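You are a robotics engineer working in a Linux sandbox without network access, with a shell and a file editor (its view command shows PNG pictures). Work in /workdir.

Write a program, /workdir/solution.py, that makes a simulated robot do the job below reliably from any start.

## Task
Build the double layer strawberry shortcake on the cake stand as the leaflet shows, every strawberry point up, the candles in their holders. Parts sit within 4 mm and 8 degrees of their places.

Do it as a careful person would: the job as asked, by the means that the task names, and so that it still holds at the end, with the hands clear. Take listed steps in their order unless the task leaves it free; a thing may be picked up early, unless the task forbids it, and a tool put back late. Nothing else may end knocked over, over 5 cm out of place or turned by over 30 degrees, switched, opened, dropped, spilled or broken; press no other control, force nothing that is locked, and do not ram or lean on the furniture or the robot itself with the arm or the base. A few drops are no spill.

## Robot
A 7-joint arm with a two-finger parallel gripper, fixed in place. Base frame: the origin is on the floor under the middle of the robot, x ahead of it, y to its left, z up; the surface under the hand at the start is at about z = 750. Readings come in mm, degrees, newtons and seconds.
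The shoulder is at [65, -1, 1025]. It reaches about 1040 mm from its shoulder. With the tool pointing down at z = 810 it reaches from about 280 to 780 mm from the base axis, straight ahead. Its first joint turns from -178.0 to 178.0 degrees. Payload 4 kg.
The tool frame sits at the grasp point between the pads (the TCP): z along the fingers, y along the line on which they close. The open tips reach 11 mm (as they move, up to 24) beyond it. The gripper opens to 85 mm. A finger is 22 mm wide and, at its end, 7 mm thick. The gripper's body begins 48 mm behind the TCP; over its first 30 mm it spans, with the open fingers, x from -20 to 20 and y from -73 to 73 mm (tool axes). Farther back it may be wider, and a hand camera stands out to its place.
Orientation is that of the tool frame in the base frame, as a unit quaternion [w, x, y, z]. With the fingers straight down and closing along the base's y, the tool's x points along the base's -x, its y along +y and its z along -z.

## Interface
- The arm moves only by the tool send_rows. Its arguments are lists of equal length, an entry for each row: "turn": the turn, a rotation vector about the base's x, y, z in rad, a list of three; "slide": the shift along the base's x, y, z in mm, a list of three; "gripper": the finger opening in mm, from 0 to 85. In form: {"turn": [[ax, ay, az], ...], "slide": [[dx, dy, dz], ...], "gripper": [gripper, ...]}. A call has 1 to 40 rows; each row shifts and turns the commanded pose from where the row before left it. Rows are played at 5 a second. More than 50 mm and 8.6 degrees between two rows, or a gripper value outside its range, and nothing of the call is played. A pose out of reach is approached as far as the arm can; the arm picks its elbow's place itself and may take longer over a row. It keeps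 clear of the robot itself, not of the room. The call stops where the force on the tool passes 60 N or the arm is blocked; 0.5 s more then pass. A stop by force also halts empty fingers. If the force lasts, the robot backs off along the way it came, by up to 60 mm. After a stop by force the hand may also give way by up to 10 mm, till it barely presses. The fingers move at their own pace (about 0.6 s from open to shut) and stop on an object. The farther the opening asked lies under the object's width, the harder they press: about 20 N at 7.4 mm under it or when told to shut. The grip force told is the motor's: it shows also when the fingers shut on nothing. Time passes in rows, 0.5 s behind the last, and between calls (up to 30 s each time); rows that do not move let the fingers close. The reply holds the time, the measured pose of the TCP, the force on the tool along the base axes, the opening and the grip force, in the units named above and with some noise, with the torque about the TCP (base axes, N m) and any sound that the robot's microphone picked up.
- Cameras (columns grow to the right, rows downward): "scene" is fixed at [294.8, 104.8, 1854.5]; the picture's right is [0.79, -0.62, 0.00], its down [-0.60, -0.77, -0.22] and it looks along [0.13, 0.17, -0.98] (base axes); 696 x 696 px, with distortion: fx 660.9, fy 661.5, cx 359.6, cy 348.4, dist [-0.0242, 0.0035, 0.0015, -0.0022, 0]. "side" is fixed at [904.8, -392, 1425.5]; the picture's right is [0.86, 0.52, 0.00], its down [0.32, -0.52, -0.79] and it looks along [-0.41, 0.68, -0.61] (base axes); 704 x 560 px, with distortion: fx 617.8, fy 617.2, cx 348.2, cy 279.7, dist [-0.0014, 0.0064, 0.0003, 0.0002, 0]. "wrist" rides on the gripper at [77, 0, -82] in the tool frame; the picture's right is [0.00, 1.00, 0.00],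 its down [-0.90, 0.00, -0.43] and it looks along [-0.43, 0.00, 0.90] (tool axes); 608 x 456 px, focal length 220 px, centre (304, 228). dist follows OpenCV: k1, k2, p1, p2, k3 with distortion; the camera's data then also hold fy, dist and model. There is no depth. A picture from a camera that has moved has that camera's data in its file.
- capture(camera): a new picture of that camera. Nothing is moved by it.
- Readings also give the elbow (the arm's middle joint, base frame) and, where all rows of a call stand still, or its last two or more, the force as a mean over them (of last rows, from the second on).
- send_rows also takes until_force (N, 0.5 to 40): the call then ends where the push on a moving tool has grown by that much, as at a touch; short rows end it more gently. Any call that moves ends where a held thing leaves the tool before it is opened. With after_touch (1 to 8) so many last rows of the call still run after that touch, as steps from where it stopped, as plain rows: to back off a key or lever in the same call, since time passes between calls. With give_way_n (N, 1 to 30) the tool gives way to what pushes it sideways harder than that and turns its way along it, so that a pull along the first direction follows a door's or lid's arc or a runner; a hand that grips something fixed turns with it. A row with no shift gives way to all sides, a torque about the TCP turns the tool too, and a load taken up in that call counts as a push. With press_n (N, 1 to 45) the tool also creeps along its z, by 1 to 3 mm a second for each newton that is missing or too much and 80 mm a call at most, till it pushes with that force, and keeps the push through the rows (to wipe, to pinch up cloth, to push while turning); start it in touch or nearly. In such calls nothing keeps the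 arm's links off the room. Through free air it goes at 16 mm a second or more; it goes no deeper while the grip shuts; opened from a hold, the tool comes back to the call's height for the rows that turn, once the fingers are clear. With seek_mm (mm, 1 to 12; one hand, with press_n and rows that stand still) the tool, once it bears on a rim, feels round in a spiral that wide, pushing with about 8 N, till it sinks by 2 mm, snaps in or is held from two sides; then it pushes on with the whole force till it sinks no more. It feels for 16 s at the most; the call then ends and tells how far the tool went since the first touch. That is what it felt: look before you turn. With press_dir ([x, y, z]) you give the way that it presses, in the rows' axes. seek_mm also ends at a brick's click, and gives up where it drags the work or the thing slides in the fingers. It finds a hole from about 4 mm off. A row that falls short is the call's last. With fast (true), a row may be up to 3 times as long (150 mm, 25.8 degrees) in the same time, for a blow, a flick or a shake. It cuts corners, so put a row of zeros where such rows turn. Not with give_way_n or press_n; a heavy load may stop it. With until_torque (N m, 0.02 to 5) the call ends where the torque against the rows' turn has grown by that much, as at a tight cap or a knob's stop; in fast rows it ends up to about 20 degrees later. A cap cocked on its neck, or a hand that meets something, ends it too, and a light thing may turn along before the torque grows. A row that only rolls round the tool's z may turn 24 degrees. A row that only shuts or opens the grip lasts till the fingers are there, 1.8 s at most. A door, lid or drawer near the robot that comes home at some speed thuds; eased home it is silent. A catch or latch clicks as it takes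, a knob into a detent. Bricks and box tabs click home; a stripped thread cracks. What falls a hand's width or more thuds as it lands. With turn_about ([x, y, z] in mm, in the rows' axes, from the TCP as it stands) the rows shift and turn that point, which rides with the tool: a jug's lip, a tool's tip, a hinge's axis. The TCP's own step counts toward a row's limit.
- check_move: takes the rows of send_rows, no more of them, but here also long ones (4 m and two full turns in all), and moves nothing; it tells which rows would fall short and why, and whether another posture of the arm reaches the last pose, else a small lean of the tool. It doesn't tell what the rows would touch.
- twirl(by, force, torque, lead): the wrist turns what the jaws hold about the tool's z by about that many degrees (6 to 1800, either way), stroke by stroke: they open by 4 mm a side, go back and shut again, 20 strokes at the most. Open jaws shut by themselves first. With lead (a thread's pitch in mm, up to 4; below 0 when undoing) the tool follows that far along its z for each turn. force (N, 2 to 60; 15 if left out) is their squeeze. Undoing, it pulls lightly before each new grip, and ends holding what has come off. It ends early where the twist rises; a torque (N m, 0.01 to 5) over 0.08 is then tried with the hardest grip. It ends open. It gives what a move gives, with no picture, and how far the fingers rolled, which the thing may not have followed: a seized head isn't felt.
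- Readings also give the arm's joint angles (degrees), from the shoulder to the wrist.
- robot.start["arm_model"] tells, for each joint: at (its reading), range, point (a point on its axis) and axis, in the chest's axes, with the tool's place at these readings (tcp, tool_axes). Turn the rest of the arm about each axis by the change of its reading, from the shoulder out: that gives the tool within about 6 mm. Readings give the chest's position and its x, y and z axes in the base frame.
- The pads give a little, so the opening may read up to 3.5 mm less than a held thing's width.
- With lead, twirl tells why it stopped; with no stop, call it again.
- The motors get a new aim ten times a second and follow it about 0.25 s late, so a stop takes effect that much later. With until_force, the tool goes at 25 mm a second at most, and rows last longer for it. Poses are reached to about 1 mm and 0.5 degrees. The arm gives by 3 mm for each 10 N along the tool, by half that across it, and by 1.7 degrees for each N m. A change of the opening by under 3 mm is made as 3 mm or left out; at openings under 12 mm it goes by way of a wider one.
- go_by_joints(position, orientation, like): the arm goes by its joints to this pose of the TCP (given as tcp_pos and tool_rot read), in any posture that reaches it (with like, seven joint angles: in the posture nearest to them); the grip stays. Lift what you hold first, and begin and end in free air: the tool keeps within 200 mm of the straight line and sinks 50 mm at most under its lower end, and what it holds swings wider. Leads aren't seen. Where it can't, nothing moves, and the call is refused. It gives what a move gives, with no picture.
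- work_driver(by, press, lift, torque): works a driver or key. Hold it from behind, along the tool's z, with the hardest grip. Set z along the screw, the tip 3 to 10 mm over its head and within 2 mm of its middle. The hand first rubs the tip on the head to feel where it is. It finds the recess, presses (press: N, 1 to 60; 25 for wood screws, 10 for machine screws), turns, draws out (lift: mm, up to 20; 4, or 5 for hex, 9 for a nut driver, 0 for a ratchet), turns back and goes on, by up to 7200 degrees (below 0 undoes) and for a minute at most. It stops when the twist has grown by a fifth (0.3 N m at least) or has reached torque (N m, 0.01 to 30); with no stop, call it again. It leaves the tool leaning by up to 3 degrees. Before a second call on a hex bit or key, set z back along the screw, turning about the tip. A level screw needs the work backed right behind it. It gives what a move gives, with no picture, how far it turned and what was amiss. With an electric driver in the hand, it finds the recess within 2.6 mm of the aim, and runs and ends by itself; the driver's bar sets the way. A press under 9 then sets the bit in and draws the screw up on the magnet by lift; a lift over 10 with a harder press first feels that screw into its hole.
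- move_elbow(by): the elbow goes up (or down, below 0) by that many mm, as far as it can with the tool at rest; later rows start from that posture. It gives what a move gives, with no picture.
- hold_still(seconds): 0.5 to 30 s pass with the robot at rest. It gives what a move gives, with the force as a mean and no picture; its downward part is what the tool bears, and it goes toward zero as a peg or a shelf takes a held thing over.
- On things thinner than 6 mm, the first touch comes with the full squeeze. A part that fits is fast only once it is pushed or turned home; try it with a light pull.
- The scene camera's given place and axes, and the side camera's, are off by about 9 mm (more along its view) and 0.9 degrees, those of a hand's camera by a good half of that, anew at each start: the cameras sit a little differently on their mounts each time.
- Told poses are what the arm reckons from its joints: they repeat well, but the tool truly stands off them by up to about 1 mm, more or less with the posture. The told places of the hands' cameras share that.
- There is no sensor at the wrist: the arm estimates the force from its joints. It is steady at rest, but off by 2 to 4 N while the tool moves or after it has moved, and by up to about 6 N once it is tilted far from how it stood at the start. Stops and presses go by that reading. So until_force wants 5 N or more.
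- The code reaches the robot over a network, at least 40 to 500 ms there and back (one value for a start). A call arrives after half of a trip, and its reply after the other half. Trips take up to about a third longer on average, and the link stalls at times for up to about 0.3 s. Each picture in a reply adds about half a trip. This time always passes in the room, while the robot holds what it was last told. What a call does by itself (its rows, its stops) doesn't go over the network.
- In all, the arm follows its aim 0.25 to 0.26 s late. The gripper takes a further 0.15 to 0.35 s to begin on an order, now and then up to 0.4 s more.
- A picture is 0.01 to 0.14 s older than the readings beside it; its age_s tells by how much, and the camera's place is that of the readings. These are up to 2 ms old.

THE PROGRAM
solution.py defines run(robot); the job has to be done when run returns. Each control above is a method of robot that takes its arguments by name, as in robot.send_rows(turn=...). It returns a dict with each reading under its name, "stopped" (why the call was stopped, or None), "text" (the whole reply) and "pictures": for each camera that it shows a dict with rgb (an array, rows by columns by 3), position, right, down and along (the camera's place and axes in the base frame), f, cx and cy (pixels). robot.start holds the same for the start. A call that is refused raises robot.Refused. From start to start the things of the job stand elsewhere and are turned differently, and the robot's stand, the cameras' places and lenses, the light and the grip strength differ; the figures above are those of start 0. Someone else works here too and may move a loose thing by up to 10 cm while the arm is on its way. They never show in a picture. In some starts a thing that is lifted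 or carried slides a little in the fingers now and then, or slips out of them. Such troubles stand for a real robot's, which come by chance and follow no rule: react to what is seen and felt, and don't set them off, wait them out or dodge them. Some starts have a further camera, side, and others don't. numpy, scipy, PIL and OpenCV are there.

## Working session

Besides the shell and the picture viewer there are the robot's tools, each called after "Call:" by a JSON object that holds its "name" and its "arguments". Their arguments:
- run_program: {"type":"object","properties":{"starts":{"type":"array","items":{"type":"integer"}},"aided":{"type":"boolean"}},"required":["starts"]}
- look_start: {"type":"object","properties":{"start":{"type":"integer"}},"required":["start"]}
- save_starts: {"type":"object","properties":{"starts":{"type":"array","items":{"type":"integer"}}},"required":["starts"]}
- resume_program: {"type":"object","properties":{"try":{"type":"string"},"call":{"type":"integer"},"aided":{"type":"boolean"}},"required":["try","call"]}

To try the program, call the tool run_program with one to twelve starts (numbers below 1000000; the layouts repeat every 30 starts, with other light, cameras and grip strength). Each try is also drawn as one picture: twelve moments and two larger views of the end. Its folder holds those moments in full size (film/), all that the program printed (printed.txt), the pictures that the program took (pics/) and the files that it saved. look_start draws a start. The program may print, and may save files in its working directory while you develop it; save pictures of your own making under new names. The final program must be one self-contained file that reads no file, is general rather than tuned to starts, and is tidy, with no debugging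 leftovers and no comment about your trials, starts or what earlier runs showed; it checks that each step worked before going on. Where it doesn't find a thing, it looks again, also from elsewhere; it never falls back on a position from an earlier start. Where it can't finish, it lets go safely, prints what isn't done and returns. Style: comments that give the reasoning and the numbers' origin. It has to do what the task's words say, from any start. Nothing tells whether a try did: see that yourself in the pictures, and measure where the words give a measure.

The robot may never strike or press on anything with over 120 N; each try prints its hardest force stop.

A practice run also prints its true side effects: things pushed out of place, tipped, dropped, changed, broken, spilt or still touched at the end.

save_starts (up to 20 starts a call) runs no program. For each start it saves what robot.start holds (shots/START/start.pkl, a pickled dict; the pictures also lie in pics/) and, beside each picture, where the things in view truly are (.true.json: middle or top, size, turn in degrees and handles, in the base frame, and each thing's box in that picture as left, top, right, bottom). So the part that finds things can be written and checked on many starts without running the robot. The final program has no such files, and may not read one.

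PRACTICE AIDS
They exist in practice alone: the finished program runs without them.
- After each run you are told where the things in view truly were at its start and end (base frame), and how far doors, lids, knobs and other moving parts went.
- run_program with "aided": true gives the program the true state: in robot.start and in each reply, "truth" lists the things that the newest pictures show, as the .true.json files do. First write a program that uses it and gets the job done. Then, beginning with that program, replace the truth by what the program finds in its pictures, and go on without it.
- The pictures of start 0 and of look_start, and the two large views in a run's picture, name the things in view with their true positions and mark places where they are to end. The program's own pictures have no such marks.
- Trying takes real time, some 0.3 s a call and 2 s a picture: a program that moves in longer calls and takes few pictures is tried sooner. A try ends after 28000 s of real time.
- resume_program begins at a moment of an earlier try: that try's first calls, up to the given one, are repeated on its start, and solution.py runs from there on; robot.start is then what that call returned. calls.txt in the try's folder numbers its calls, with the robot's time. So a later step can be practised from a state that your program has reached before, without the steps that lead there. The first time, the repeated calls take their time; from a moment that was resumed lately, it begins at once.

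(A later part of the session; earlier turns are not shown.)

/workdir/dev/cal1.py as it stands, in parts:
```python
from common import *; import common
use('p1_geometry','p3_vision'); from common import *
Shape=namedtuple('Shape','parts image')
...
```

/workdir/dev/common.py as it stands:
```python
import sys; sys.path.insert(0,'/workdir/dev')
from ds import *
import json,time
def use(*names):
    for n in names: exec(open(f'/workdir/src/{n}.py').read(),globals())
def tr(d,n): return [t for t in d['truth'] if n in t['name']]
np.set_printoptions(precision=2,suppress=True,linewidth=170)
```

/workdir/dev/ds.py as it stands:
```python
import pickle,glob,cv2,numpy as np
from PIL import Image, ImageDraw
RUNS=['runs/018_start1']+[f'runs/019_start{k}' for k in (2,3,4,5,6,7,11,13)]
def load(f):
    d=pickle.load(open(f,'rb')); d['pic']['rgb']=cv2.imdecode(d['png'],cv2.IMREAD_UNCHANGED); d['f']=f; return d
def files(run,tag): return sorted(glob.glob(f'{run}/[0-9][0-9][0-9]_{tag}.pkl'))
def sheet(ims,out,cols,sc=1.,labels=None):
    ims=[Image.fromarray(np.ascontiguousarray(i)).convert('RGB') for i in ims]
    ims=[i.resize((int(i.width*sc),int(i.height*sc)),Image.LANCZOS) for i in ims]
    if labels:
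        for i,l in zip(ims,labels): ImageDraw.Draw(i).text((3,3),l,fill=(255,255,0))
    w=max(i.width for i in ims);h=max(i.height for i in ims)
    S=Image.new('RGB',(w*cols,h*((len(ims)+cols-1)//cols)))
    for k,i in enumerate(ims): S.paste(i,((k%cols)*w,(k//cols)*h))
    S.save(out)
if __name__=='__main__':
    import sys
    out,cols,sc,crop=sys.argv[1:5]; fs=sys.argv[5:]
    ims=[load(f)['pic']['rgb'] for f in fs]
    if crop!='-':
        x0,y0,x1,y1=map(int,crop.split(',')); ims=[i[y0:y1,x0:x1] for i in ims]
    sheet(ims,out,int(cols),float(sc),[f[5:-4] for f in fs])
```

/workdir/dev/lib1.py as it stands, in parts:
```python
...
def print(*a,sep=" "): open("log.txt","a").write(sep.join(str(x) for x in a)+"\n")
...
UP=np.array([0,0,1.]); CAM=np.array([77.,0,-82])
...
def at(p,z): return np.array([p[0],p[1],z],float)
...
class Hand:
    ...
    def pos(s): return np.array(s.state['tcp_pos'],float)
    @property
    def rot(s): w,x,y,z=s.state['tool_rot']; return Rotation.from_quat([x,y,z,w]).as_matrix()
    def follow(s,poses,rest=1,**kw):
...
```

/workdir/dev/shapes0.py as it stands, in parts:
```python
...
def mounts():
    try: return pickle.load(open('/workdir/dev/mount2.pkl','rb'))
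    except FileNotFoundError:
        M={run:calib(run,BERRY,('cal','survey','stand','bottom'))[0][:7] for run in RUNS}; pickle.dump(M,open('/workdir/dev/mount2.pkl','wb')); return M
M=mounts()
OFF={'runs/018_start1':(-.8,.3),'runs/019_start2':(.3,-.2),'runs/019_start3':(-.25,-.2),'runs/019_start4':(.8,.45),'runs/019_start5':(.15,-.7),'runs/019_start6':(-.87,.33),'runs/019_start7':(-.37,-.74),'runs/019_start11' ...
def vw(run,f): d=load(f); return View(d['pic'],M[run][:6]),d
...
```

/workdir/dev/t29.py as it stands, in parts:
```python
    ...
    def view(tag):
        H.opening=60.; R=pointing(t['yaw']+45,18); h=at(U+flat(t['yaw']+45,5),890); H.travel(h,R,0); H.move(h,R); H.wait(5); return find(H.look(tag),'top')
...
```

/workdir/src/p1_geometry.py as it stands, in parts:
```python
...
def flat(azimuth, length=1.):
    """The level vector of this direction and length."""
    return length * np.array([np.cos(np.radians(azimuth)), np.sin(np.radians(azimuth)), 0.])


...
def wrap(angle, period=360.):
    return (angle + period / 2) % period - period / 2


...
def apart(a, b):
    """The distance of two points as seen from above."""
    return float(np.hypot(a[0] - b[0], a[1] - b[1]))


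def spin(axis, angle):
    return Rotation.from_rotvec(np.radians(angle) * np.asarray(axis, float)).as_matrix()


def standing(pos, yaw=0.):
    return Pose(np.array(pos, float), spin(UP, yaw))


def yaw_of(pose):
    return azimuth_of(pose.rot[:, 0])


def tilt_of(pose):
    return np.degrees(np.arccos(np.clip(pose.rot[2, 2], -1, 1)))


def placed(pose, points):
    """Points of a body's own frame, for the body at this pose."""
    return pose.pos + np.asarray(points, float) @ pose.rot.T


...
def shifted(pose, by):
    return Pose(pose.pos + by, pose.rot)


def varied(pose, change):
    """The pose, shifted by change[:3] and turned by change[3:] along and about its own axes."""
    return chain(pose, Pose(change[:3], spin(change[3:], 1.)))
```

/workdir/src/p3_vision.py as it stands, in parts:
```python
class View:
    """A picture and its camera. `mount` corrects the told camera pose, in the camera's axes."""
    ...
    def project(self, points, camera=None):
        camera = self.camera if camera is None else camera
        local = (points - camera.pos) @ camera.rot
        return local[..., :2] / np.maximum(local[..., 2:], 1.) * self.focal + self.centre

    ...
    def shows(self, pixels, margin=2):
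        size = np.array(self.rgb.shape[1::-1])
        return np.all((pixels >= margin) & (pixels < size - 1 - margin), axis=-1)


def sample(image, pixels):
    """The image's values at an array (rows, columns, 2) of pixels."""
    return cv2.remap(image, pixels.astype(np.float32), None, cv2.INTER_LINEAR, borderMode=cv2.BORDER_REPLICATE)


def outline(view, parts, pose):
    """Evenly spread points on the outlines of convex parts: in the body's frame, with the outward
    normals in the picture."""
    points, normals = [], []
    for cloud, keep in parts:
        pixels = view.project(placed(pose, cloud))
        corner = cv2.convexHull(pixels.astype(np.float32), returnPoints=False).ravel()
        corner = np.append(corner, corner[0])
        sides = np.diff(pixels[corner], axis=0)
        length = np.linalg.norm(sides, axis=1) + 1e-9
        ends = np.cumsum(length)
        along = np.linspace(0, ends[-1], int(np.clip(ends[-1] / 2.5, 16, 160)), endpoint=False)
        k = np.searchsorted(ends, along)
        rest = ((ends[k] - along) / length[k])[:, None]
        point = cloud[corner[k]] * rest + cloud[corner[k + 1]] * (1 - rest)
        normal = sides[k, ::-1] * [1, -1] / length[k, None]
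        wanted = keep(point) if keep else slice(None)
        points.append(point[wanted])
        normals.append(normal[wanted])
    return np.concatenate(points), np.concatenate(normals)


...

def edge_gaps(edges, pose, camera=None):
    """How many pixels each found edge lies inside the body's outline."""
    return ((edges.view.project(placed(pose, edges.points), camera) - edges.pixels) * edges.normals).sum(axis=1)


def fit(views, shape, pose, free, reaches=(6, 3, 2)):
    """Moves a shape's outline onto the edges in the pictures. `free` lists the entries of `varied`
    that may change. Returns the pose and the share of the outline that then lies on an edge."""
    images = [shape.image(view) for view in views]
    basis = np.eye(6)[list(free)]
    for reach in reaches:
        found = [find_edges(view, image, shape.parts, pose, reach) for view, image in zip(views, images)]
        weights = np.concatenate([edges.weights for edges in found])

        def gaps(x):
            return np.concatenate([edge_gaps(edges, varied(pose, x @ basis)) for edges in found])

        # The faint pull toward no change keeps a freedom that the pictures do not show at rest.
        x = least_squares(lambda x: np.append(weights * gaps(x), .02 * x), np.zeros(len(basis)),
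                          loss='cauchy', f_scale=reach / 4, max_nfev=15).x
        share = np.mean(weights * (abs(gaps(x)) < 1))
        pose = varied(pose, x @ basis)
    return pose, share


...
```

View /workdir/view/a.png

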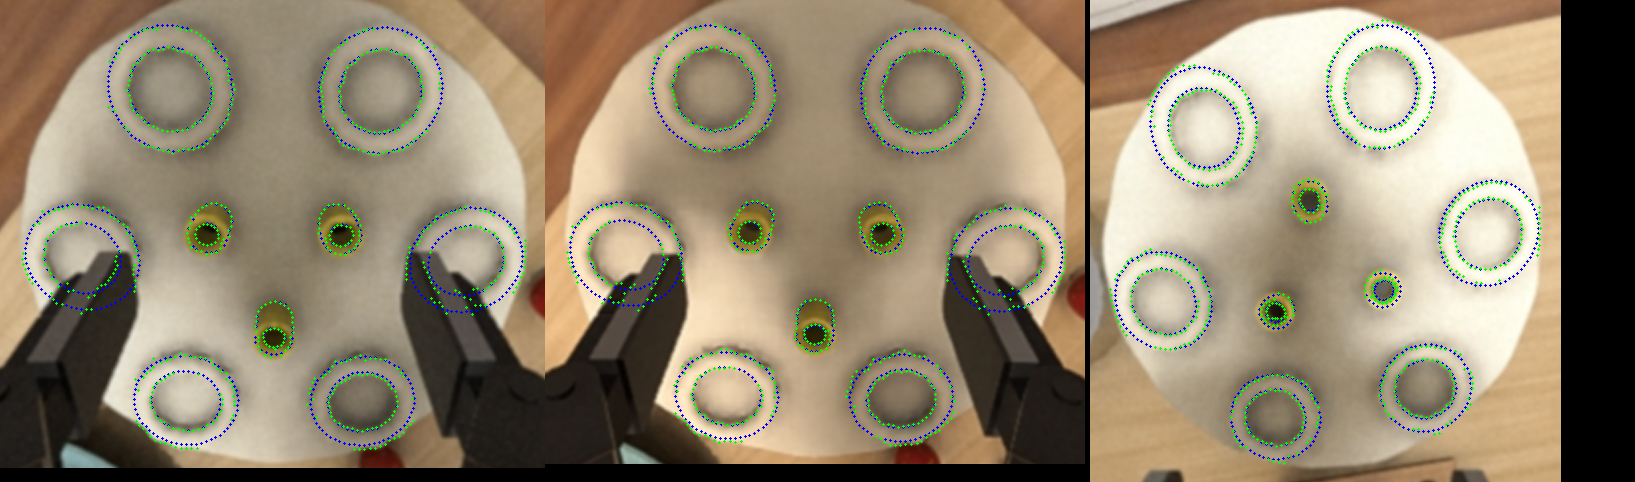

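```bash
cd /workdir && cat > src/p2_kit.py <<'E'
# ---------------------------------------------------------------------------------------------
# The kit. Sizes were measured in calibrated hand-camera pictures and by touch. Where a thing
# stands, and how high the board lies, is never assumed: that is looked up in every run.
# ---------------------------------------------------------------------------------------------

STAND_RADIUS = 122.7
RIM_HEIGHT = 28.7         # the stand's rim, above the board
DISH_HEIGHT = 24.5        # the floor of its dish, above the board
TIN_RADIUS = 62.          # each layer waits on an upturned tin that stands loose on the board
TIN_HEIGHT = 28.
LAYER_RADIUS = 97.5
LAYER_THICKNESS = 38.     # a layer's frame sits in the middle of its upper face
PEAK_HEIGHT = 32.         # the cream peaks of the bottom layer, which carry the top layer
HOLDER_HEIGHT = 13.8
BERRY_WIDTH = 27.4
CANDLE_FOOT = 9.          # above the board, while the candle stands in its socket
SOCKET_DEPTH = 12.5       # so much of it is hidden there, and again in its holder

PEAKS = [flat(22.5 + 45 * k, 80.) for k in range(8)]
GAPS = [flat(45 * k, 76.) for k in range(8)]          # the lower berries go between the peaks
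RINGS = [flat(60 * k, 72.) for k in range(6)]         # the upper ones into rings of cream
HOLDERS = [flat(90 + 120 * k, 27.) for k in range(3)]

# A shape is a list of convex parts. `contrast` is the mix of red, green and blue that is higher
# inside the part's outline than outside it, or None where the light decides which side is darker.
Part = namedtuple('Part', 'cloud contrast')


def lathe(profile, contrast, centre=np.zeros(3), steps=36):
    """A round part, from its (height, radius) pairs."""
    angles = np.linspace(0, 360, steps, endpoint=False)
    return Part(np.array([centre + flat(a, r) + z * UP for z, r in profile for a in angles]), contrast)


STAND = [lathe([(RIM_HEIGHT, STAND_RADIUS)], (-1, 0, 1), steps=120)]
BOTTOM = ([lathe([(3.4, 15.5), (30.4, 10.2)], None, 1.007 * peak) for peak in PEAKS]
          + [lathe([(10., 37.3)], None, steps=60)])   # the mound of cream in the middle
TOP = ([lathe([(HOLDER_HEIGHT, 4.05)], (-1, -1, 0), holder) for holder in HOLDERS]
       + [lathe([(0, 7.), (HOLDER_HEIGHT, 7.)], (0, 1, -1.2), holder) for holder in HOLDERS]
       + [lathe([(4.8, 14.2)], (-1, -1, -1), ring) for ring in RINGS]
       + [lathe([(4.8, 21.2)], (1, 1, 1), ring) for ring in RINGS])
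BERRY = [lathe([(-1.2, 5.9), (.8, 8.5), (2.3, 10.6), (3.8, 12.1), (6, 13.2), (8.2, 13.6), (11, 13.7), (13.5, 13.3),
                (16, 12.5), (19.6, 11), (23.7, 8.8), (26.5, 6.8), (28.9, 4.6)], (.6, -1, 0))]


E
python - <<'E'
s=open('/workdir/src/p3_vision.py').read()
a=s.index('def outline('); b=s.index('def edge_gaps(')
s=s[:a]+'''def outline(view, part, pose):
    """Evenly spread points on a part's outline, in the body's frame, and their outward normals in the picture."""
    pixels = view.project(placed(pose, part.cloud))
    corner = cv2.convexHull(pixels.astype(np.float32), returnPoints=False).ravel()
    corner = np.append(corner, corner[0])
    sides = np.diff(pixels[corner], axis=0)
    length = np.linalg.norm(sides, axis=1) + 1e-9
    ends = np.cumsum(length)
    along = np.linspace(0, ends[-1], int(np.clip(ends[-1] / 2.5, 20, 160)), endpoint=False)
    k = np.searchsorted(ends, along)
    rest = ((ends[k] - along) / length[k])[:, None]
    points = part.cloud[corner[k]] * rest + part.cloud[corner[k + 1]] * (1 - rest)
    return points, sides[k, ::-1] * [1, -1] / length[k, None]


Edges = namedtuple('Edges', 'view points normals pixels weights')


def find_edges(view, shape, pose, reach):
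    """For each point of the outline, the strongest step of colour within `reach` pixels across it."""
    offsets = np.arange(-reach - 1, reach + 1.01, .5)
    middles = offsets[1:-1]
    found = []
    for part in shape:
        points, normals = outline(view, part, pose)
        pixels = view.project(placed(pose, points))
        profile = sample(view.rgb, pixels[:, None] + normals[:, None] * offsets[:, None])
        step = profile[:, :-2] - profile[:, 2:]
        step = np.linalg.norm(step, axis=2) if part.contrast is None else np.maximum(step @ part.contrast, 1e-6)
        best = middles[np.argmax(step * np.exp(-.5 * (middles / reach) ** 2), axis=1)]
        step = step * (abs(middles - best[:, None]) <= 1.5)
        height = step.max(axis=1)
        crest = np.maximum(step - .5 * height[:, None], 0) + 1e-9
        # Faint steps count less; 3 grey levels a pixel is about the cameras' grain.
        weights = np.minimum(height / max(np.median(height), 3.), 1.) * view.shows(pixels)
        found.append((points, normals, pixels + normals * (crest @ middles / crest.sum(axis=1))[:, None], weights))
    return Edges(view, *map(np.concatenate, zip(*found)))


'''+s[b:]
s=s.replace("    images = [shape.image(view) for view in views]\n","").replace("[find_edges(view, image, shape.parts, pose, reach) for view, image in zip(views, images)]","[find_edges(view, shape, pose, reach) for view in views]")
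open('/workdir/src/p3_vision.py','w').write(s)
E
cat > dev/v1.py <<'E'
from common import *; import common
use('p1_geometry','p2_kit','p3_vision'); from common import *
M=pickle.load(open('/workdir/dev/mount2.pkl','rb'))
OFF={'runs/018_start1':(-.8,.3),'runs/019_start2':(.3,-.2),'runs/019_start3':(-.25,-.2),'runs/019_start4':(.8,.45),'runs/019_start5':(.15,-.7),'runs/019_start6':(-.87,.33),'runs/019_start7':(-.37,-.74),'runs/019_start11':(.7,.4),'runs/019_start13':(-.1,-.23)}
def vw(run,f): d=load(f); return View(d['pic'],M[run][:6]),d
def tool(d):
    w,x,y,z=d['state']['tool_rot']; return Pose(np.array(d['state']['tcp_pos'],float),Rotation.from_quat([x,y,z,w]).as_matrix())
def draw(v,shape,pose,sc=3,box=None):
    im=cv2.resize(np.clip(v.rgb,0,255).astype(np.uint8),None,fx=sc,fy=sc,interpolation=cv2.INTER_CUBIC)
    e=find_edges(v,shape,pose,2); P=v.project(placed(pose,e.points))
    for p,q,w in zip(P,e.pixels,e.weights):
        cv2.circle(im,tuple(((p+.5)*sc).astype(int).tolist()),1,(0,0,255),-1)
        if w>.5: cv2.circle(im,tuple(((q+.5)*sc).astype(int).tolist()),1,(0,255,0),-1)
    if box is None: lo=np.maximum(P.min(0)-12,0); hi=P.max(0)+12; box=np.r_[lo,hi]
    x0,y0,x1,y1=(np.array(box)*sc).astype(int); return im[y0:y1,x0:x1]
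def refine(build,par,cases,free,its=4,reaches=(4,2,2)):
    from scipy.spatial import cKDTree
    par=np.array(par,float)
    for it in range(its):
        S=build(par); A=[];b=[];out=[]; C=np.concatenate([c for c,_ in S]); tree=cKDTree(C); Ds=[np.concatenate([c for c,_ in build(par+np.eye(len(par))[i]*.1)])-C for i in range(len(par))]
        for views,pose in cases:
            pose,share=fit(views,S,pose,free,reaches); out.append((pose,share)); J=[];K=[];G=[]
            for v in views:
                e=find_edges(v,S,pose,2); g=edge_gaps(e,pose); w=e.weights/np.sqrt(1+(g/.5)**2); dd,idx=tree.query(e.points)
                J.append(w[:,None]*np.array([(edge_gaps(e._replace(points=e.points+D[idx]),pose)-g)/.1 for D in Ds]).T); K.append(w[:,None]*np.array([(edge_gaps(e,varied(pose,np.eye(6)[i]*.1))-g)/.1 for i in free]).T); G.append(w*g)
            J,K,G=map(np.concatenate,(J,K,G)); Pm=np.linalg.pinv(K); A.append(J-K@(Pm@J)); b.append(-(G-K@(Pm@G)))
        A=np.concatenate(A); b=np.concatenate(b); par=par+1.3*np.linalg.solve(A.T@A+3*np.eye(len(par)),A.T@b); print(par,'share',np.mean([o[1] for o in out]).round(3))
    return par,out
E
cat > dev/dim3.py <<'E'
from v1 import *
def top(p):
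    return ([lathe([(p[1], p[0])], (-1, -1, 0), h) for h in HOLDERS]+ [lathe([(0, p[2]), (p[1], p[2])], (0, 1, -1.2), h) for h in HOLDERS]
       + [lathe([(p[4], p[3])], (-1, -1, -1), r) for r in RINGS]+ [lathe([(p[6], p[5])], (1, 1, 1), r) for r in RINGS])
cases=[];tru=[]
for tags,h in ((('top','top_near'),66),(('top_on',),133)):
    for run in RUNS[:7]:
        vs=[vw(run,files(run,t)[0]) for t in tags]; t=tr(vs[0][1],'top')[0]; c=np.array(t['centre'])
        tru.append(np.r_[c[:2]+OFF[run],c[2]+12-762+M[run][6],t['yaw']]); cases.append(([v for v,_ in vs],standing(at(c,c[2]+12-762+M[run][6]),t['yaw'])))
par,out=refine(top,[4.05,13.8,7,14.2,4.8,21.2,4.8],cases,(0,1,5),4); E=np.array([np.r_[o[0].pos,yaw_of(o[0])] for o in out])-tru; print(E.mean(0),E.std(0))
for c,o in zip(cases,out):
    for v in c[0]:
        p,s=fit([v],top(par),o[0],range(6),(3,2)); print(p.pos-o[0].pos,round(tilt_of(p),1),round(s,2),end=' | ')
    print()
for S,n,tag,h in ((STAND,'stand','stand',0),(BOTTOM,'bottom','bottom',66),(BOTTOM,'bottom','bottom_on',62.5)):
    E=[]
    for run in RUNS:
        v,d=vw(run,files(run,tag)[0]); t=tr(d,n)[0]; c=np.array(t['centre']); p,s=fit([v],S,standing(at(c+[2,-2,0],M[run][6]+h),t['yaw']),(0,1) if n=='stand' else (0,1,2,5)); E.append(np.r_[p.pos-at(c[:2]+OFF[run],M[run][6]+h),yaw_of(p)-t['yaw'],s])
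    print(tag,np.mean(E,0),np.std(E,0))
print('tilts')
for run in RUNS[:7]:
    vs=[vw(run,f) for f in files(run,'candle_over')[:1]+files(run,'candle_left')[:1]+files(run,'high_post')[-1:]]
    for t in tr(vs[-1][1],'straw'):
        if t['centre'][2]<890: continue
        p,s=fit([v for v,_ in vs],BERRY,standing(np.array(t['centre'])-15*UP),range(5),(4,2,2)); print(f"{t['tilt']}:{tilt_of(p):.1f}({s:.2f})",end=' ')
    print()
E
python dev/dim3.py
```

```text
[ 4.24 13.83  7.44 14.29  4.83 20.89  5.21] share 0.583
[ 4.3  13.98  7.61 14.33  4.84 20.74  5.4 ] share 0.664
[ 4.31 14.12  7.68 14.35  4.83 20.64  5.52] share 0.689
[ 4.31 14.21  7.71 14.36  4.82 20.59  5.6 ] share 0.701
[-0.13 -0.11  0.   -0.  ] [0.53 0.34 0.   0.26]
[ 0.11 -0.24  0.12] 0.3 0.79 | [-0.06  0.32  0.12] 0.5 0.72 | 
[ 0.17 -0.01  0.35] 0.2 0.76 | [-0.28  0.02  0.35] 0.5 0.68 | 
[ 0.03 -0.12 -0.06] 0.2 0.78 | [-0.05  0.2  -0.24] 0.5 0.7 | 
[ 0.18 -0.23  0.71] 0.1 0.77 | [-0.09  0.2   0.97] 0.4 0.71 | 
[-0.02 -0.1  -0.34] 0.3 0.75 | [0.14 0.12 0.02] 0.5 0.67 | 
[ 0.12  0.06 -0.04] 0.2 0.76 | [-0.22 -0.05 -0.06] 0.4 0.68 | 
[ 0.1   0.06 -0.03] 0.3 0.78 | [-0.1  -0.05 -0.03] 0.5 0.69 | 
[ 0.03  0.01 -0.39] 0.3 0.77 | 
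[ 0.03  0.02 -0.3 ] 0.6 0.73 | 
[ 0.08  0.01 -0.78] 0.5 0.77 | 
[ 0.02 -0.03 -0.69] 0.9 0.7 | 
[0.02 0.02 0.23] 0.5 0.78 | 
[ 0.17 -0.12 -2.62] 0.8 0.65 | 
[ 0.05 -0.13 -2.1 ] 1.1 0.68 | 
stand [ 0.01 -0.14  0.   -0.    0.93] [0.55 0.44 0.   0.   0.01]
bottom [0.31 0.24 0.1  0.   0.65] [0.38 0.27 0.38 0.13 0.02]
bottom_on [-0.04  0.03 -1.2   0.01  0.61] [0.28 0.54 0.97 0.22 0.08]
tilts
0:3.8(0.79) 0:6.7(0.81) 0:2.9(0.86) 0:6.8(0.81) 0:5.2(0.63) 
0:3.9(0.85) 0:9.0(0.81) 5:10.0(0.78) 0:7.4(0.76) 6:5.0(0.53) 
0:2.8(0.82) 0:2.7(0.88) 5:11.5(0.87) 0:4.3(0.91) 0:5.5(0.55) 
7:7.9(0.71) 0:6.1(0.79) 0:0.9(0.87) 0:13.9(0.57) 
0:3.4(0.74) 0:10.4(0.85) 0:2.9(0.90) 0:5.0(0.74) 0:16.1(0.61) 
10:9.3(0.56) 0:5.3(0.76) 0:0.8(0.81) 0:3.9(0.89) 0:8.9(0.64) 
8:7.7(0.63) 0:6.9(0.86) 0:0.1(0.86) 0:4.4(0.90) 0:7.3(0.63) 
```

```bash
cd /workdir && python - <<'E'
s=open('/workdir/src/p2_kit.py').read()
s=s.replace("HOLDER_HEIGHT = 13.8","HOLDER_HEIGHT = 14.2").replace("(HOLDER_HEIGHT, 4.05)","(HOLDER_HEIGHT, 4.3)").replace("[(0, 7.), (HOLDER_HEIGHT, 7.)]","[(0, 7.7), (HOLDER_HEIGHT, 7.7)]").replace("(4.8, 14.2)","(4.8, 14.4)").replace("(4.8, 21.2)","(5.6, 20.6)")
open('/workdir/src/p2_kit.py','w').write(s)
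E
cat > dev/dim4.py <<'E'
from v1 import *
def candle(p): return [lathe([(p[0],p[1]),(p[2],p[3]),(p[4],p[5])],(1,-2,1),steps=24)]
cases=[];ims=[]
for run in RUNS[:7]:
    d=load(files(run,'survey')[0]); t=tr(d,'stand')[0]; S=np.array(t['centre'])
    for k in (1,2):
        fs=files(run,'candle')[:k+1]+files(run,'candle_pinched')[:k]+files(run,'candle_held')[:k]
        cases.append(([vw(run,f)[0] for f in fs],standing(at(S+spin(UP,t['yaw'])@[50*(k-1),-185,0],M[run][6]))))
par,out=refine(candle,[21.5,4,74,4,79,2],cases,(0,1),6)
for c,o in zip(cases,out):
    p,s=fit(c[0],candle(par),o[0],range(5),(2,2)); q,s2=fit(c[0][-3 if len(c[0])==4 else 2:][:1],candle(par),o[0],(0,1),(3,2)); print(o[0].pos-c[1].pos,round(o[1],2),p.pos-o[0].pos,round(tilt_of(p),1),'single',q.pos-o[0].pos,round(s2,2))
ims=[draw(v,candle(par),out[2][0],5) for v in cases[2][0]]
# in hand
def held(p): return [lathe([(p[0],p[1]),(p[0]+p[2],4),(p[0]+25,4)],(1,-2,1),steps=24)]
for run in RUNS[:2]:
    for tag in ('candle_held','candle_over'):
        v,d=vw(run,files(run,tag)[0]); T=tool(d); ims.append(draw(v,held([0,2,3]),standing(T.pos-56*UP),5))
sheet(ims,'view/a.png',4)
E
python dev/dim4.py
```

```text
[21.75  3.88 74.19  3.85 77.82  2.12] share 0.779
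[21.95  3.86 74.32  3.81 77.59  2.1 ] share 0.828
[22.06  3.86 74.4   3.79 77.5   2.07] share 0.838
[22.1   3.86 74.47  3.78 77.45  2.05] share 0.843
[22.12  3.86 74.5   3.78 77.43  2.03] share 0.844
[22.13  3.87 74.53  3.78 77.44  2.  ] share 0.844
[-0.42  0.45  0.  ] 0.87 [-0.15 -0.4  -0.18] 0.4 single [0.4  0.17 0.  ] 0.91
[-0.44  0.16  0.  ] 0.88 [ 0.09 -0.04  0.14] 0.1 single [0.25 0.29 0.  ] 0.91
[-0.14 -0.68  0.  ] 0.72 [ 0.   -0.23 -0.12] 0.2 single [-0.25 -0.22  0.  ] 0.86
[-0.45 -1.04  0.  ] 0.82 [ 0.12 -0.02  0.33] 0.2 single [0.24 0.14 0.  ] 0.91
[-0.03 -0.2   0.  ] 0.87 [-0.07 -0.2  -0.2 ] 0.1 single [ 0.15 -0.06  0.  ] 0.86
[-0.11 -0.26  0.  ] 0.89 [-0.   -0.27 -0.06] 0.2 single [0.22 0.15 0.  ] 0.91
[0.45 0.3  0.  ] 0.79 [ 0.02 -0.1   0.38] 0.2 single [0.34 0.28 0.  ] 0.89
[0.48 0.27 0.  ] 0.81 [0.06 0.01 0.95] 0.5 single [-1.12 -0.12  0.  ] 0.91
[-0.63 -0.01  0.  ] 0.9 [-0.14 -0.42  0.08] 0.5 single [-0.18 -0.16  0.  ] 0.88
[-0.92  0.2   0.  ] 0.87 [ 0.02 -0.13  0.65] 0.3 single [0.11 0.06 0.  ] 0.89
[-0.07  0.56  0.  ] 0.87 [-0.06 -0.22 -0.3 ] 0.1 single [0.3  0.01 0.  ] 0.9
[-0.02  0.62  0.  ] 0.89 [ 0.04 -0.09  0.06] 0.1 single [ 0.38 -0.13  0.  ] 0.89
[-0.82  0.18  0.  ] 0.81 [-0.37 -0.68 -2.06] 0.4 single [ 0.54 -0.46  0.  ] 0.91
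[-0.7  -0.56  0.  ] 0.82 [-0.07 -0.24 -1.13] 0.1 single [ 0.37 -0.14  0.  ] 0.91
```

View /workdir/view/a.png

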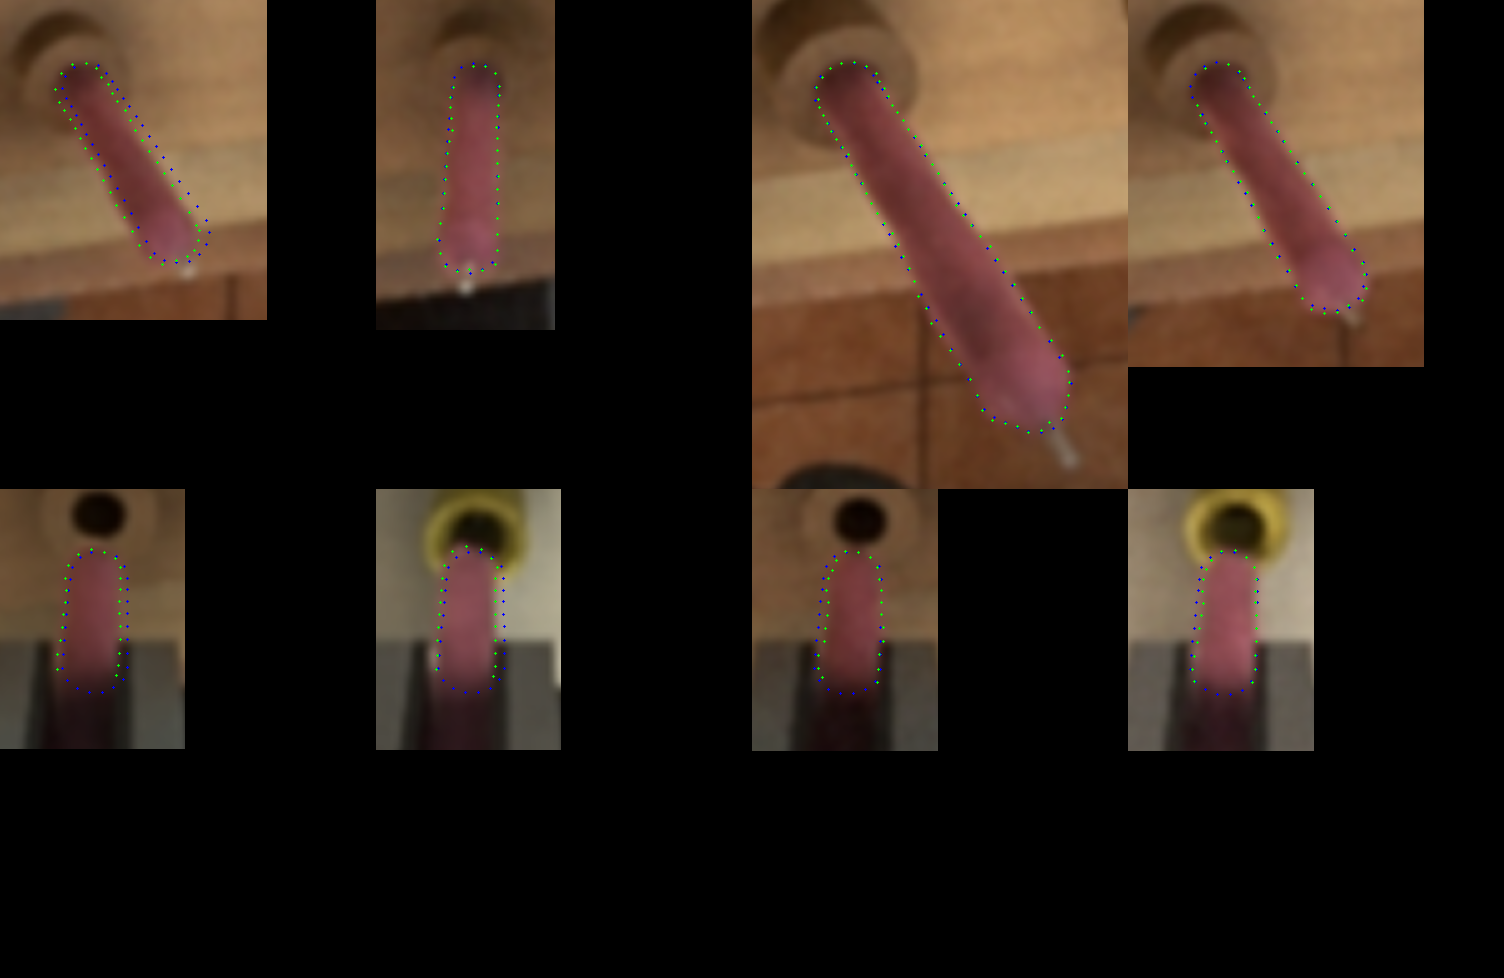

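```bash
cd /workdir && df -h . | tail -1; cat >> src/p3_vision.py <<'E'
def find_discs(view, mix, z, radius, around, span):
    """Level discs whose `mix` of log colours is higher than that of their surroundings, the clearest
    first, as (contrast, centre). The contrast must hold three quarters of the way round, which
    the corners of the leaflet and the links of the arm do not manage."""
    cell = 4
    steps = np.arange(-span - radius, span + radius, cell)
    grid = np.dstack([*np.meshgrid(steps + around[0], steps + around[1]), np.full((len(steps),) * 2, z)])
    pixels = view.project(grid)
    plan = ndimage.gaussian_filter(sample(view.log @ np.float32(mix), pixels), 1.)

    def beside(angle, distance):
        return np.roll(plan, -np.round(flat(angle, distance / cell)[1::-1]).astype(int), axis=(0, 1))

    falls = [beside(a, radius - 12) - beside(a, radius + 12) for a in range(0, 360, 15)]
    score = np.quantile(falls, .25, axis=0) + .1 * np.mean(falls, axis=0)
    score *= view.shows(pixels) & (np.linalg.norm(grid[..., :2] - around[:2], axis=2) < span)
    peaks = (score == ndimage.maximum_filter(score, int(2 * radius / cell))) & (score > .1)
    return sorted(zip(score[peaks], grid[peaks]), key=lambda disc: -disc[0])


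def fit_layer(view, shape, guess, period):
    """Fits a level layer that is within 2 cm of the guess and turned any way. `period` is the
    turn after which it looks the same."""
    slopes = np.dstack([cv2.Sobel(view.log, -1, *order) for order in ((1, 0), (0, 1))])
    strength = ndimage.gaussian_filter(np.sqrt(np.linalg.norm(slopes, axis=2)), 1.)
    strength -= ndimage.gaussian_filter(strength, 5.)
    steps = np.arange(-21, 22, 3.)
    shifts = np.array([[x, y, 0] for x in steps for y in steps])
    trials = []
    for turn in np.arange(-period / 2, period / 2, 2.5):
        pose = standing(guess.pos, yaw_of(guess) + turn)
        points = placed(pose, np.concatenate([outline(view, part, pose)[0] for part in shape]))
        scores = sample(strength, view.project(points + shifts[:, None])).mean(axis=1)
        trials.append((scores.max(), shifted(pose, shifts[scores.argmax()])))
    return fit([view], shape, max(trials, key=lambda trial: trial[0])[1], (0, 1, 2, 5), (4, 3, 2))


E
cat > dev/f1.py <<'E'
from v1 import *
for k in range(20):
    s=pickle.load(open(f'shots/{k}/start.pkl','rb')); T=json.load(open(f'shots/{k}/pics/000_scene.true.json'))['things']; S=[t for t in T if 'stand' in t['name']]
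    S=np.array(S[0]['centre']) if S else np.array([540,375,0]); o=[]
    for cam in ('scene','side'):
        t=time.time(); D=find_discs(View(s['pictures'][cam]),(-1,0,1),790,STAND_RADIUS,np.zeros(3),900); o+=[cam]+[f'{c:.2f}@{apart(p,S):.0f}' for c,p in D[:3]]
    print(k,*o,round(time.time()-t,1))
rng=np.random.default_rng(0)
for run in RUNS:
    d=load(files(run,'survey')[0]); v=View(d['pic']); S=np.array(tr(d,'stand')[0]['centre']); B=np.array(tr(d,'bottom')[0]['centre']); U=np.array(tr(d,'top')[0]['centre'])
    o=[f'{c:.2f}@{apart(p,S):.0f}' for c,p in find_discs(v,(-1,0,1),790,STAND_RADIUS,S,200)[:2]]+['|']+[f'{c:.2f}@{min(apart(p,B),apart(p,U)):.0f}' for c,p in find_discs(v,(0,0,1),828,LAYER_RADIUS,S,450)[:4]]
    for tag,n,shape,h,per in (('bottom','bottom',BOTTOM,66,45),('bottom_on','bottom',BOTTOM,62.5,45),('low_post','bottom',BOTTOM,62.5,45),('top','top',TOP,66,120),('top_on','top',TOP,132.5,120),('high_post','top',TOP,132.5,120),('end','top',TOP,132.5,120)):
        v,d=vw(run,files(run,tag)[-1]); t=tr(d,n)[0]; c=np.array(t['centre']); t0=time.time()
        p,s=fit_layer(v,shape,standing(at(c+rng.uniform(-18,18,3),M[run][6]+h),rng.uniform(0,360)),per); o+=[f"| {tag} {apart(p.pos,c[:2]+OFF[run]):.1f} z{p.pos[2]-M[run][6]-h:.1f} {wrap(yaw_of(p)-t['yaw'],per):.1f} ({s:.2f})"]
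    print(run[9:],*o,round(time.time()-t0,1))
E
python dev/f1.py
```

```text
/dev/vda        252G  2.9G   79G   4% /
0 scene 0.67@14 side 0.74@16 0.12@361 0.1
1 scene 0.71@17 side 0.75@9 0.1
2 scene 0.65@9 side 0.70@11 0.1
3 scene 0.64@10 side 0.69@22 0.1
4 scene 0.68@36 side 0.70@29 0.1
5 scene 0.65@19 side 0.75@9 0.1
6 scene 0.58@24 side 0.75@7 0.14@551 0.1
7 scene 0.68@26 side 0.71@14 0.1
8 scene 0.67@15 side 0.75@11 0.19@377 0.2
9 scene 0.63@10 side 0.71@21 0.1
10 scene 0.66@15 side 0.73@11 0.11@392 0.1
11 scene 0.67@16 side 0.73@16 0.10@361 0.1
12 scene 0.66@21 side 0.72@7 0.52@507 0.12@341 0.1
13 scene 0.64@12 side 0.71@8 0.1
14 scene 0.64@13 side 0.69@8 0.1
15 scene 0.66@10 side 0.71@12 0.1
16 scene 0.68@7 side 0.70@16 0.14@372 0.1
17 scene side 0.70@13 0.1
18 scene side 0.69@9 0.1
19 scene 0.66@16 side 0.73@10 0.1
start1 0.61@5 | 0.43@4 0.10@284 | bottom 0.3 z0.3 -0.0 (0.65) | bottom_on 0.6 z-0.2 -0.3 (0.66) | low_post 0.4 z-0.4 -0.5 (0.62) | top 0.4 z0.0 -0.1 (0.79) | top_on 0.1 z0.0 -0.3 (0.78) | high_post 0.9 z0.4 -0.3 (0.58) | end 0.5 z0.1 -0.2 (0.52) 0.4
start2 0.63@9 | 0.22@16 | bottom 0.4 z0.2 -0.3 (0.62) | bottom_on 0.8 z-1.1 0.1 (0.65) | low_post 0.6 z-2.6 -22.4 (0.46) | top 0.6 z0.3 -0.4 (0.75) | top_on 0.1 z0.1 -0.3 (0.72) | high_post 0.3 z1.0 -0.5 (0.48) | end 0.5 z0.8 -0.3 (0.37) 0.4
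start3 0.63@2 | 0.45@9 0.16@287 | bottom 0.5 z0.0 0.0 (0.65) | bottom_on 0.4 z-0.5 0.1 (0.63) | low_post 0.9 z-4.2 22.2 (0.43) | top 0.8 z-0.1 -0.0 (0.78) | top_on 0.4 z-0.4 0.2 (0.77) | high_post 0.3 z0.0 0.2 (0.55) | end 0.2 z0.3 0.1 (0.43) 0.4
start4 0.62@3 | 0.50@5 0.19@284 0.10@478 | bottom 0.8 z0.3 0.1 (0.65) | bottom_on 0.3 z-1.1 0.1 (0.63) | low_post 0.4 z-1.2 -0.1 (0.58) | top 0.6 z0.7 0.0 (0.77) | top_on 1.2 z-0.4 0.4 (0.69) | high_post 1.0 z0.3 0.4 (0.57) | end 0.4 z0.8 0.5 (0.47) 0.3
start5 0.62@3 | 0.53@5 0.18@284 0.15@424 | bottom 0.4 z-0.4 -0.1 (0.65) | bottom_on 0.8 z-0.6 0.3 (0.65) | low_post 0.7 z-3.0 22.2 (0.48) | top 1.2 z-0.5 -0.1 (0.75) | top_on 0.9 z0.4 -0.0 (0.78) | high_post 0.6 z0.7 0.1 (0.59) | end 0.9 z3.4 0.2 (0.44) 0.3
start6 0.64@4 | 0.40@4 | bottom 0.8 z0.2 0.1 (0.64) | bottom_on 0.4 z-0.4 0.1 (0.65) | low_post 0.9 z-0.7 0.3 (0.63) | top 0.7 z-0.1 0.1 (0.76) | top_on 0.6 z-2.3 0.3 (0.63) | high_post 0.7 z-0.4 0.6 (0.53) | end 0.8 z0.1 0.6 (0.46) 0.4
start7 0.60@7 | 0.55@1 0.15@286 0.11@430 | bottom 0.6 z-0.1 -0.1 (0.68) | bottom_on 0.6 z-2.7 0.7 (0.53) | low_post 0.6 z-2.3 0.5 (0.56) | top 0.5 z-0.1 -0.1 (0.77) | top_on 0.5 z-1.7 0.6 (0.66) | high_post 0.5 z-0.7 0.5 (0.56) | end 0.9 z-0.3 0.3 (0.46) 0.3
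start11 0.62@14 | 0.18@7 | bottom 0.7 z0.9 0.1 (0.63) | bottom_on 0.5 z-1.3 -0.2 (0.42) | low_post 0.8 z-4.7 -22.5 (0.44) | top 0.4 z0.8 -0.0 (0.76) | top_on 41.9 z3.1 48.0 (0.10) | high_post 6.7 z1.9 55.1 (0.24) | end 8.4 z1.7 38.9 (0.26) 0.4
start13 0.63@9 | 0.56@8 0.24@282 | bottom 0.6 z-0.4 0.2 (0.66) | bottom_on 0.7 z-2.9 0.2 (0.55) | low_post 0.4 z-2.9 0.5 (0.52) | top 0.8 z-0.9 0.0 (0.78) | top_on 6.0 z-2.6 -20.0 (0.26) | high_post 12.6 z-3.4 49.4 (0.27) | end 35.0 z2.6 39.5 (0.25) 0.3
```

```bash
cd /workdir && ls runs/027_start13 runs/028_start11 runs/029_start11 runs/030_start11 runs/031_start11 runs/033_start11 runs/034_start11| tr '\n' ' '; cat runs/027_start13/log.txt | cut -c1-170 | head -20; python dev/ds.py view/a.png 2 1 - $(ls runs/027_start13/*rolled.pkl | head -1) $(ls runs/027_start13/*back.pkl | head -1); grep -l -- "-30" dev/t2[5-9].py dev/t3*.py
```

```text
runs/027_start13: 001_d0.pkl 002_rolled.pkl 003_waited.pkl 004_back.pkl 005_d1.pkl 006_rolled.pkl 007_waited.pkl 008_back.pkl 009_d2.pkl 010_rolled.pkl 011_waited.pkl 012_back.pkl 013_d3.pkl calls.txt film film.png log.txt pics printed.txt solution.py  runs/028_start11: 001_d0.pkl 002_pinched.pkl 003_rolled.pkl 004_d1.pkl 005_pinched.pkl 006_rolled.pkl 007_d2.pkl 008_pinched.pkl 009_rolled.pkl 010_d3.pkl 011_pinched.pkl 012_rolled.pkl 013_d4.pkl calls.txt film film.png log.txt pics printed.txt solution.py  runs/029_start11: 001_d0.pkl 002_pried8 13.6_5.6 2.4.pkl 003_pried12 13.6_4.0 2.6.pkl 004_pried16 13.6_3.3 2.6.pkl 005_pried20 13.6_3.2 3.1.pkl 006_pried24 13.6_3.0 3.6.pkl 007_half.pkl 008_rolled.pkl 009_d1.pkl 010_pried8 14.1_3.8 2.6.pkl 011_pried12 14.1_3.7 3.3.pkl 012_pried16 14.1_3.4 3.2.pkl 013_pried20 13.6_2.9 3.1.pkl 014_pried24 14.1_3.7 3.3.pkl 015_half.pkl 016_rolled.pkl 017_d2.pkl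 018_pried8 14.1_4.3 2.8.pkl 019_pried12 13.6_3.3 2.4.pkl 020_pried16 13.6_3.2 2.6.pkl 021_pried20 13.6_3.0 3.3.pkl 022_pried24 14.1_3.4 3.2.pkl 023_half.pkl 024_rolled.pkl 025_d3.pkl calls.txt film film.png log.txt pics printed.txt solution.py  runs/030_start11: calls.txt film film.png log.txt pics printed.txt solution.py  runs/031_start11: calls.txt film film.png log.txt pics printed.txt solution.py  runs/033_start11: calls.txt film film.png log.txt pics printed.txt solution.py  runs/034_start11: calls.txt film film.png log.txt pics printed.txt solution.py shut 0.0/31.9
12.8 14.8/9.4 3.7 13.3 | 11.8 dt2.0 13.3/6.3 12.9/5.7 5.1 12.9 | 10.7 dt1.8 12.5/10.8 12.2/8.6 7.3 11.8
rolled ([744.0, 149.0, 862.0], -36.0, 49) [-32.  -1.  36.] t64 [736.6, 137.4, 908.8] F [0.8, -0.7, -3.7] g 10.714315569487981 w 11.8 gf 7.4
waited ([744.0, 149.0, 862.0], -36.0, 49) [-32.  -1.  36.] t76 [736.6, 137.5, 908.8] F [0.7, -0.7, -3.7] g 10.714315569487981 w 11.8 gf 7.2
back ([765.0, 179.0, 816.0], -36.0, 0) [-33.  -1.  36.] t83 [780.8, 200.2, 857.6] F [-2.6, -0.9, 1.7] g 10.714315569487981 w 11.8 gf 7.2
  SHORT [775.9 195.6 879.1] [769.97260948 178.47735768 890.        ] [13.9, 76.5, -13.4, 2.4, 10.7, 96.5, 25.2]
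([765.0, 179.0, 816.0], -36.0, 0)
12.8 14.1/4.4 2.8 13.3 | 11.8 dt2.1 12.9/6.0 12.5/4.7 3.8 12.5 | 10.7 dt2.2 12.5/8.4 12.2/6.0 5.8 12.2 | 9.7 dt2.0 12.2/13.7 11.0/10.4 7.7 10.6
rolled ([743.0, 149.0, 863.0], -36.0, 50) [-30.  -1.  38.] t150 [733.8, 135.7, 908.9] F [-0.2, -0.3, -3.1] g 9.66431556948798 w 10.6 gf 6.9
waited ([743.0, 149.0, 863.0], -36.0, 50) [-31.  -1.  38.] t161 [734.0, 136.0, 908.9] F [-0.3, -0.3, -3.0] g 9.66431556948798 w 10.6 gf 7.3
back ([764.0, 179.0, 816.0], -36.0, 0) [-32.  -1.  36.] t169 [778.9, 198.6, 857.0] F [-1.0, 0.3, 0.4] g 9.66431556948798 w 10.6 gf 7.5
  SHORT [775.7 193.8 881.1] [768.97260948 178.47735768 890.        ] [13.7, 76.2, -14.5, 2.7, 11.7, 96.5, 24.2]
([764.0, 179.0, 816.0], -36.0, 0)
12.8 13.7/2.0 2.3 13.7 | 11.8 dt1.6 13.3/5.9 12.5/3.3 2.9 12.5 | 10.7 dt1.1 12.9/9.7! 12.2/5.7 4.1 11.8 | 9.7 dt1.2 12.5/10.9! 11.0/8.4 7.0 10.6
rolled ([741.0, 148.0, 863.0], -36.0, 49) [-31.   0.  37.] t232 [732.4, 135.7, 908.5] F [-0.7, 0.7, -2.5] g 9.66431556948798 w 10.6 gf 6.7
waited ([741.0, 148.0, 863.0], -36.0, 49) [-31.  -0.  37.] t244 [732.6, 135.9, 908.7] F [-0.8, 0.6, -2.7] g 9.66431556948798 w 10.6 gf 7.2
back ([764.0, 178.0, 816.0], -35.0, 0) [-32.   0.  37.] t251 [778.5, 198.7, 857.6] F [-1.7, 1.1, -0.7] g 9.66431556948798 w 11.0 gf 6.9
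  SHORT [774.5 193.4 880.1] [768.98097349 177.56422129 890.        ] [13.8, 76.7, -14.9, 1.6, 12.2, 97.3, 24.1]
([764.0, 178.0, 816.0], -35.0, 0)
dev/t28.py
dev/t29.py
```

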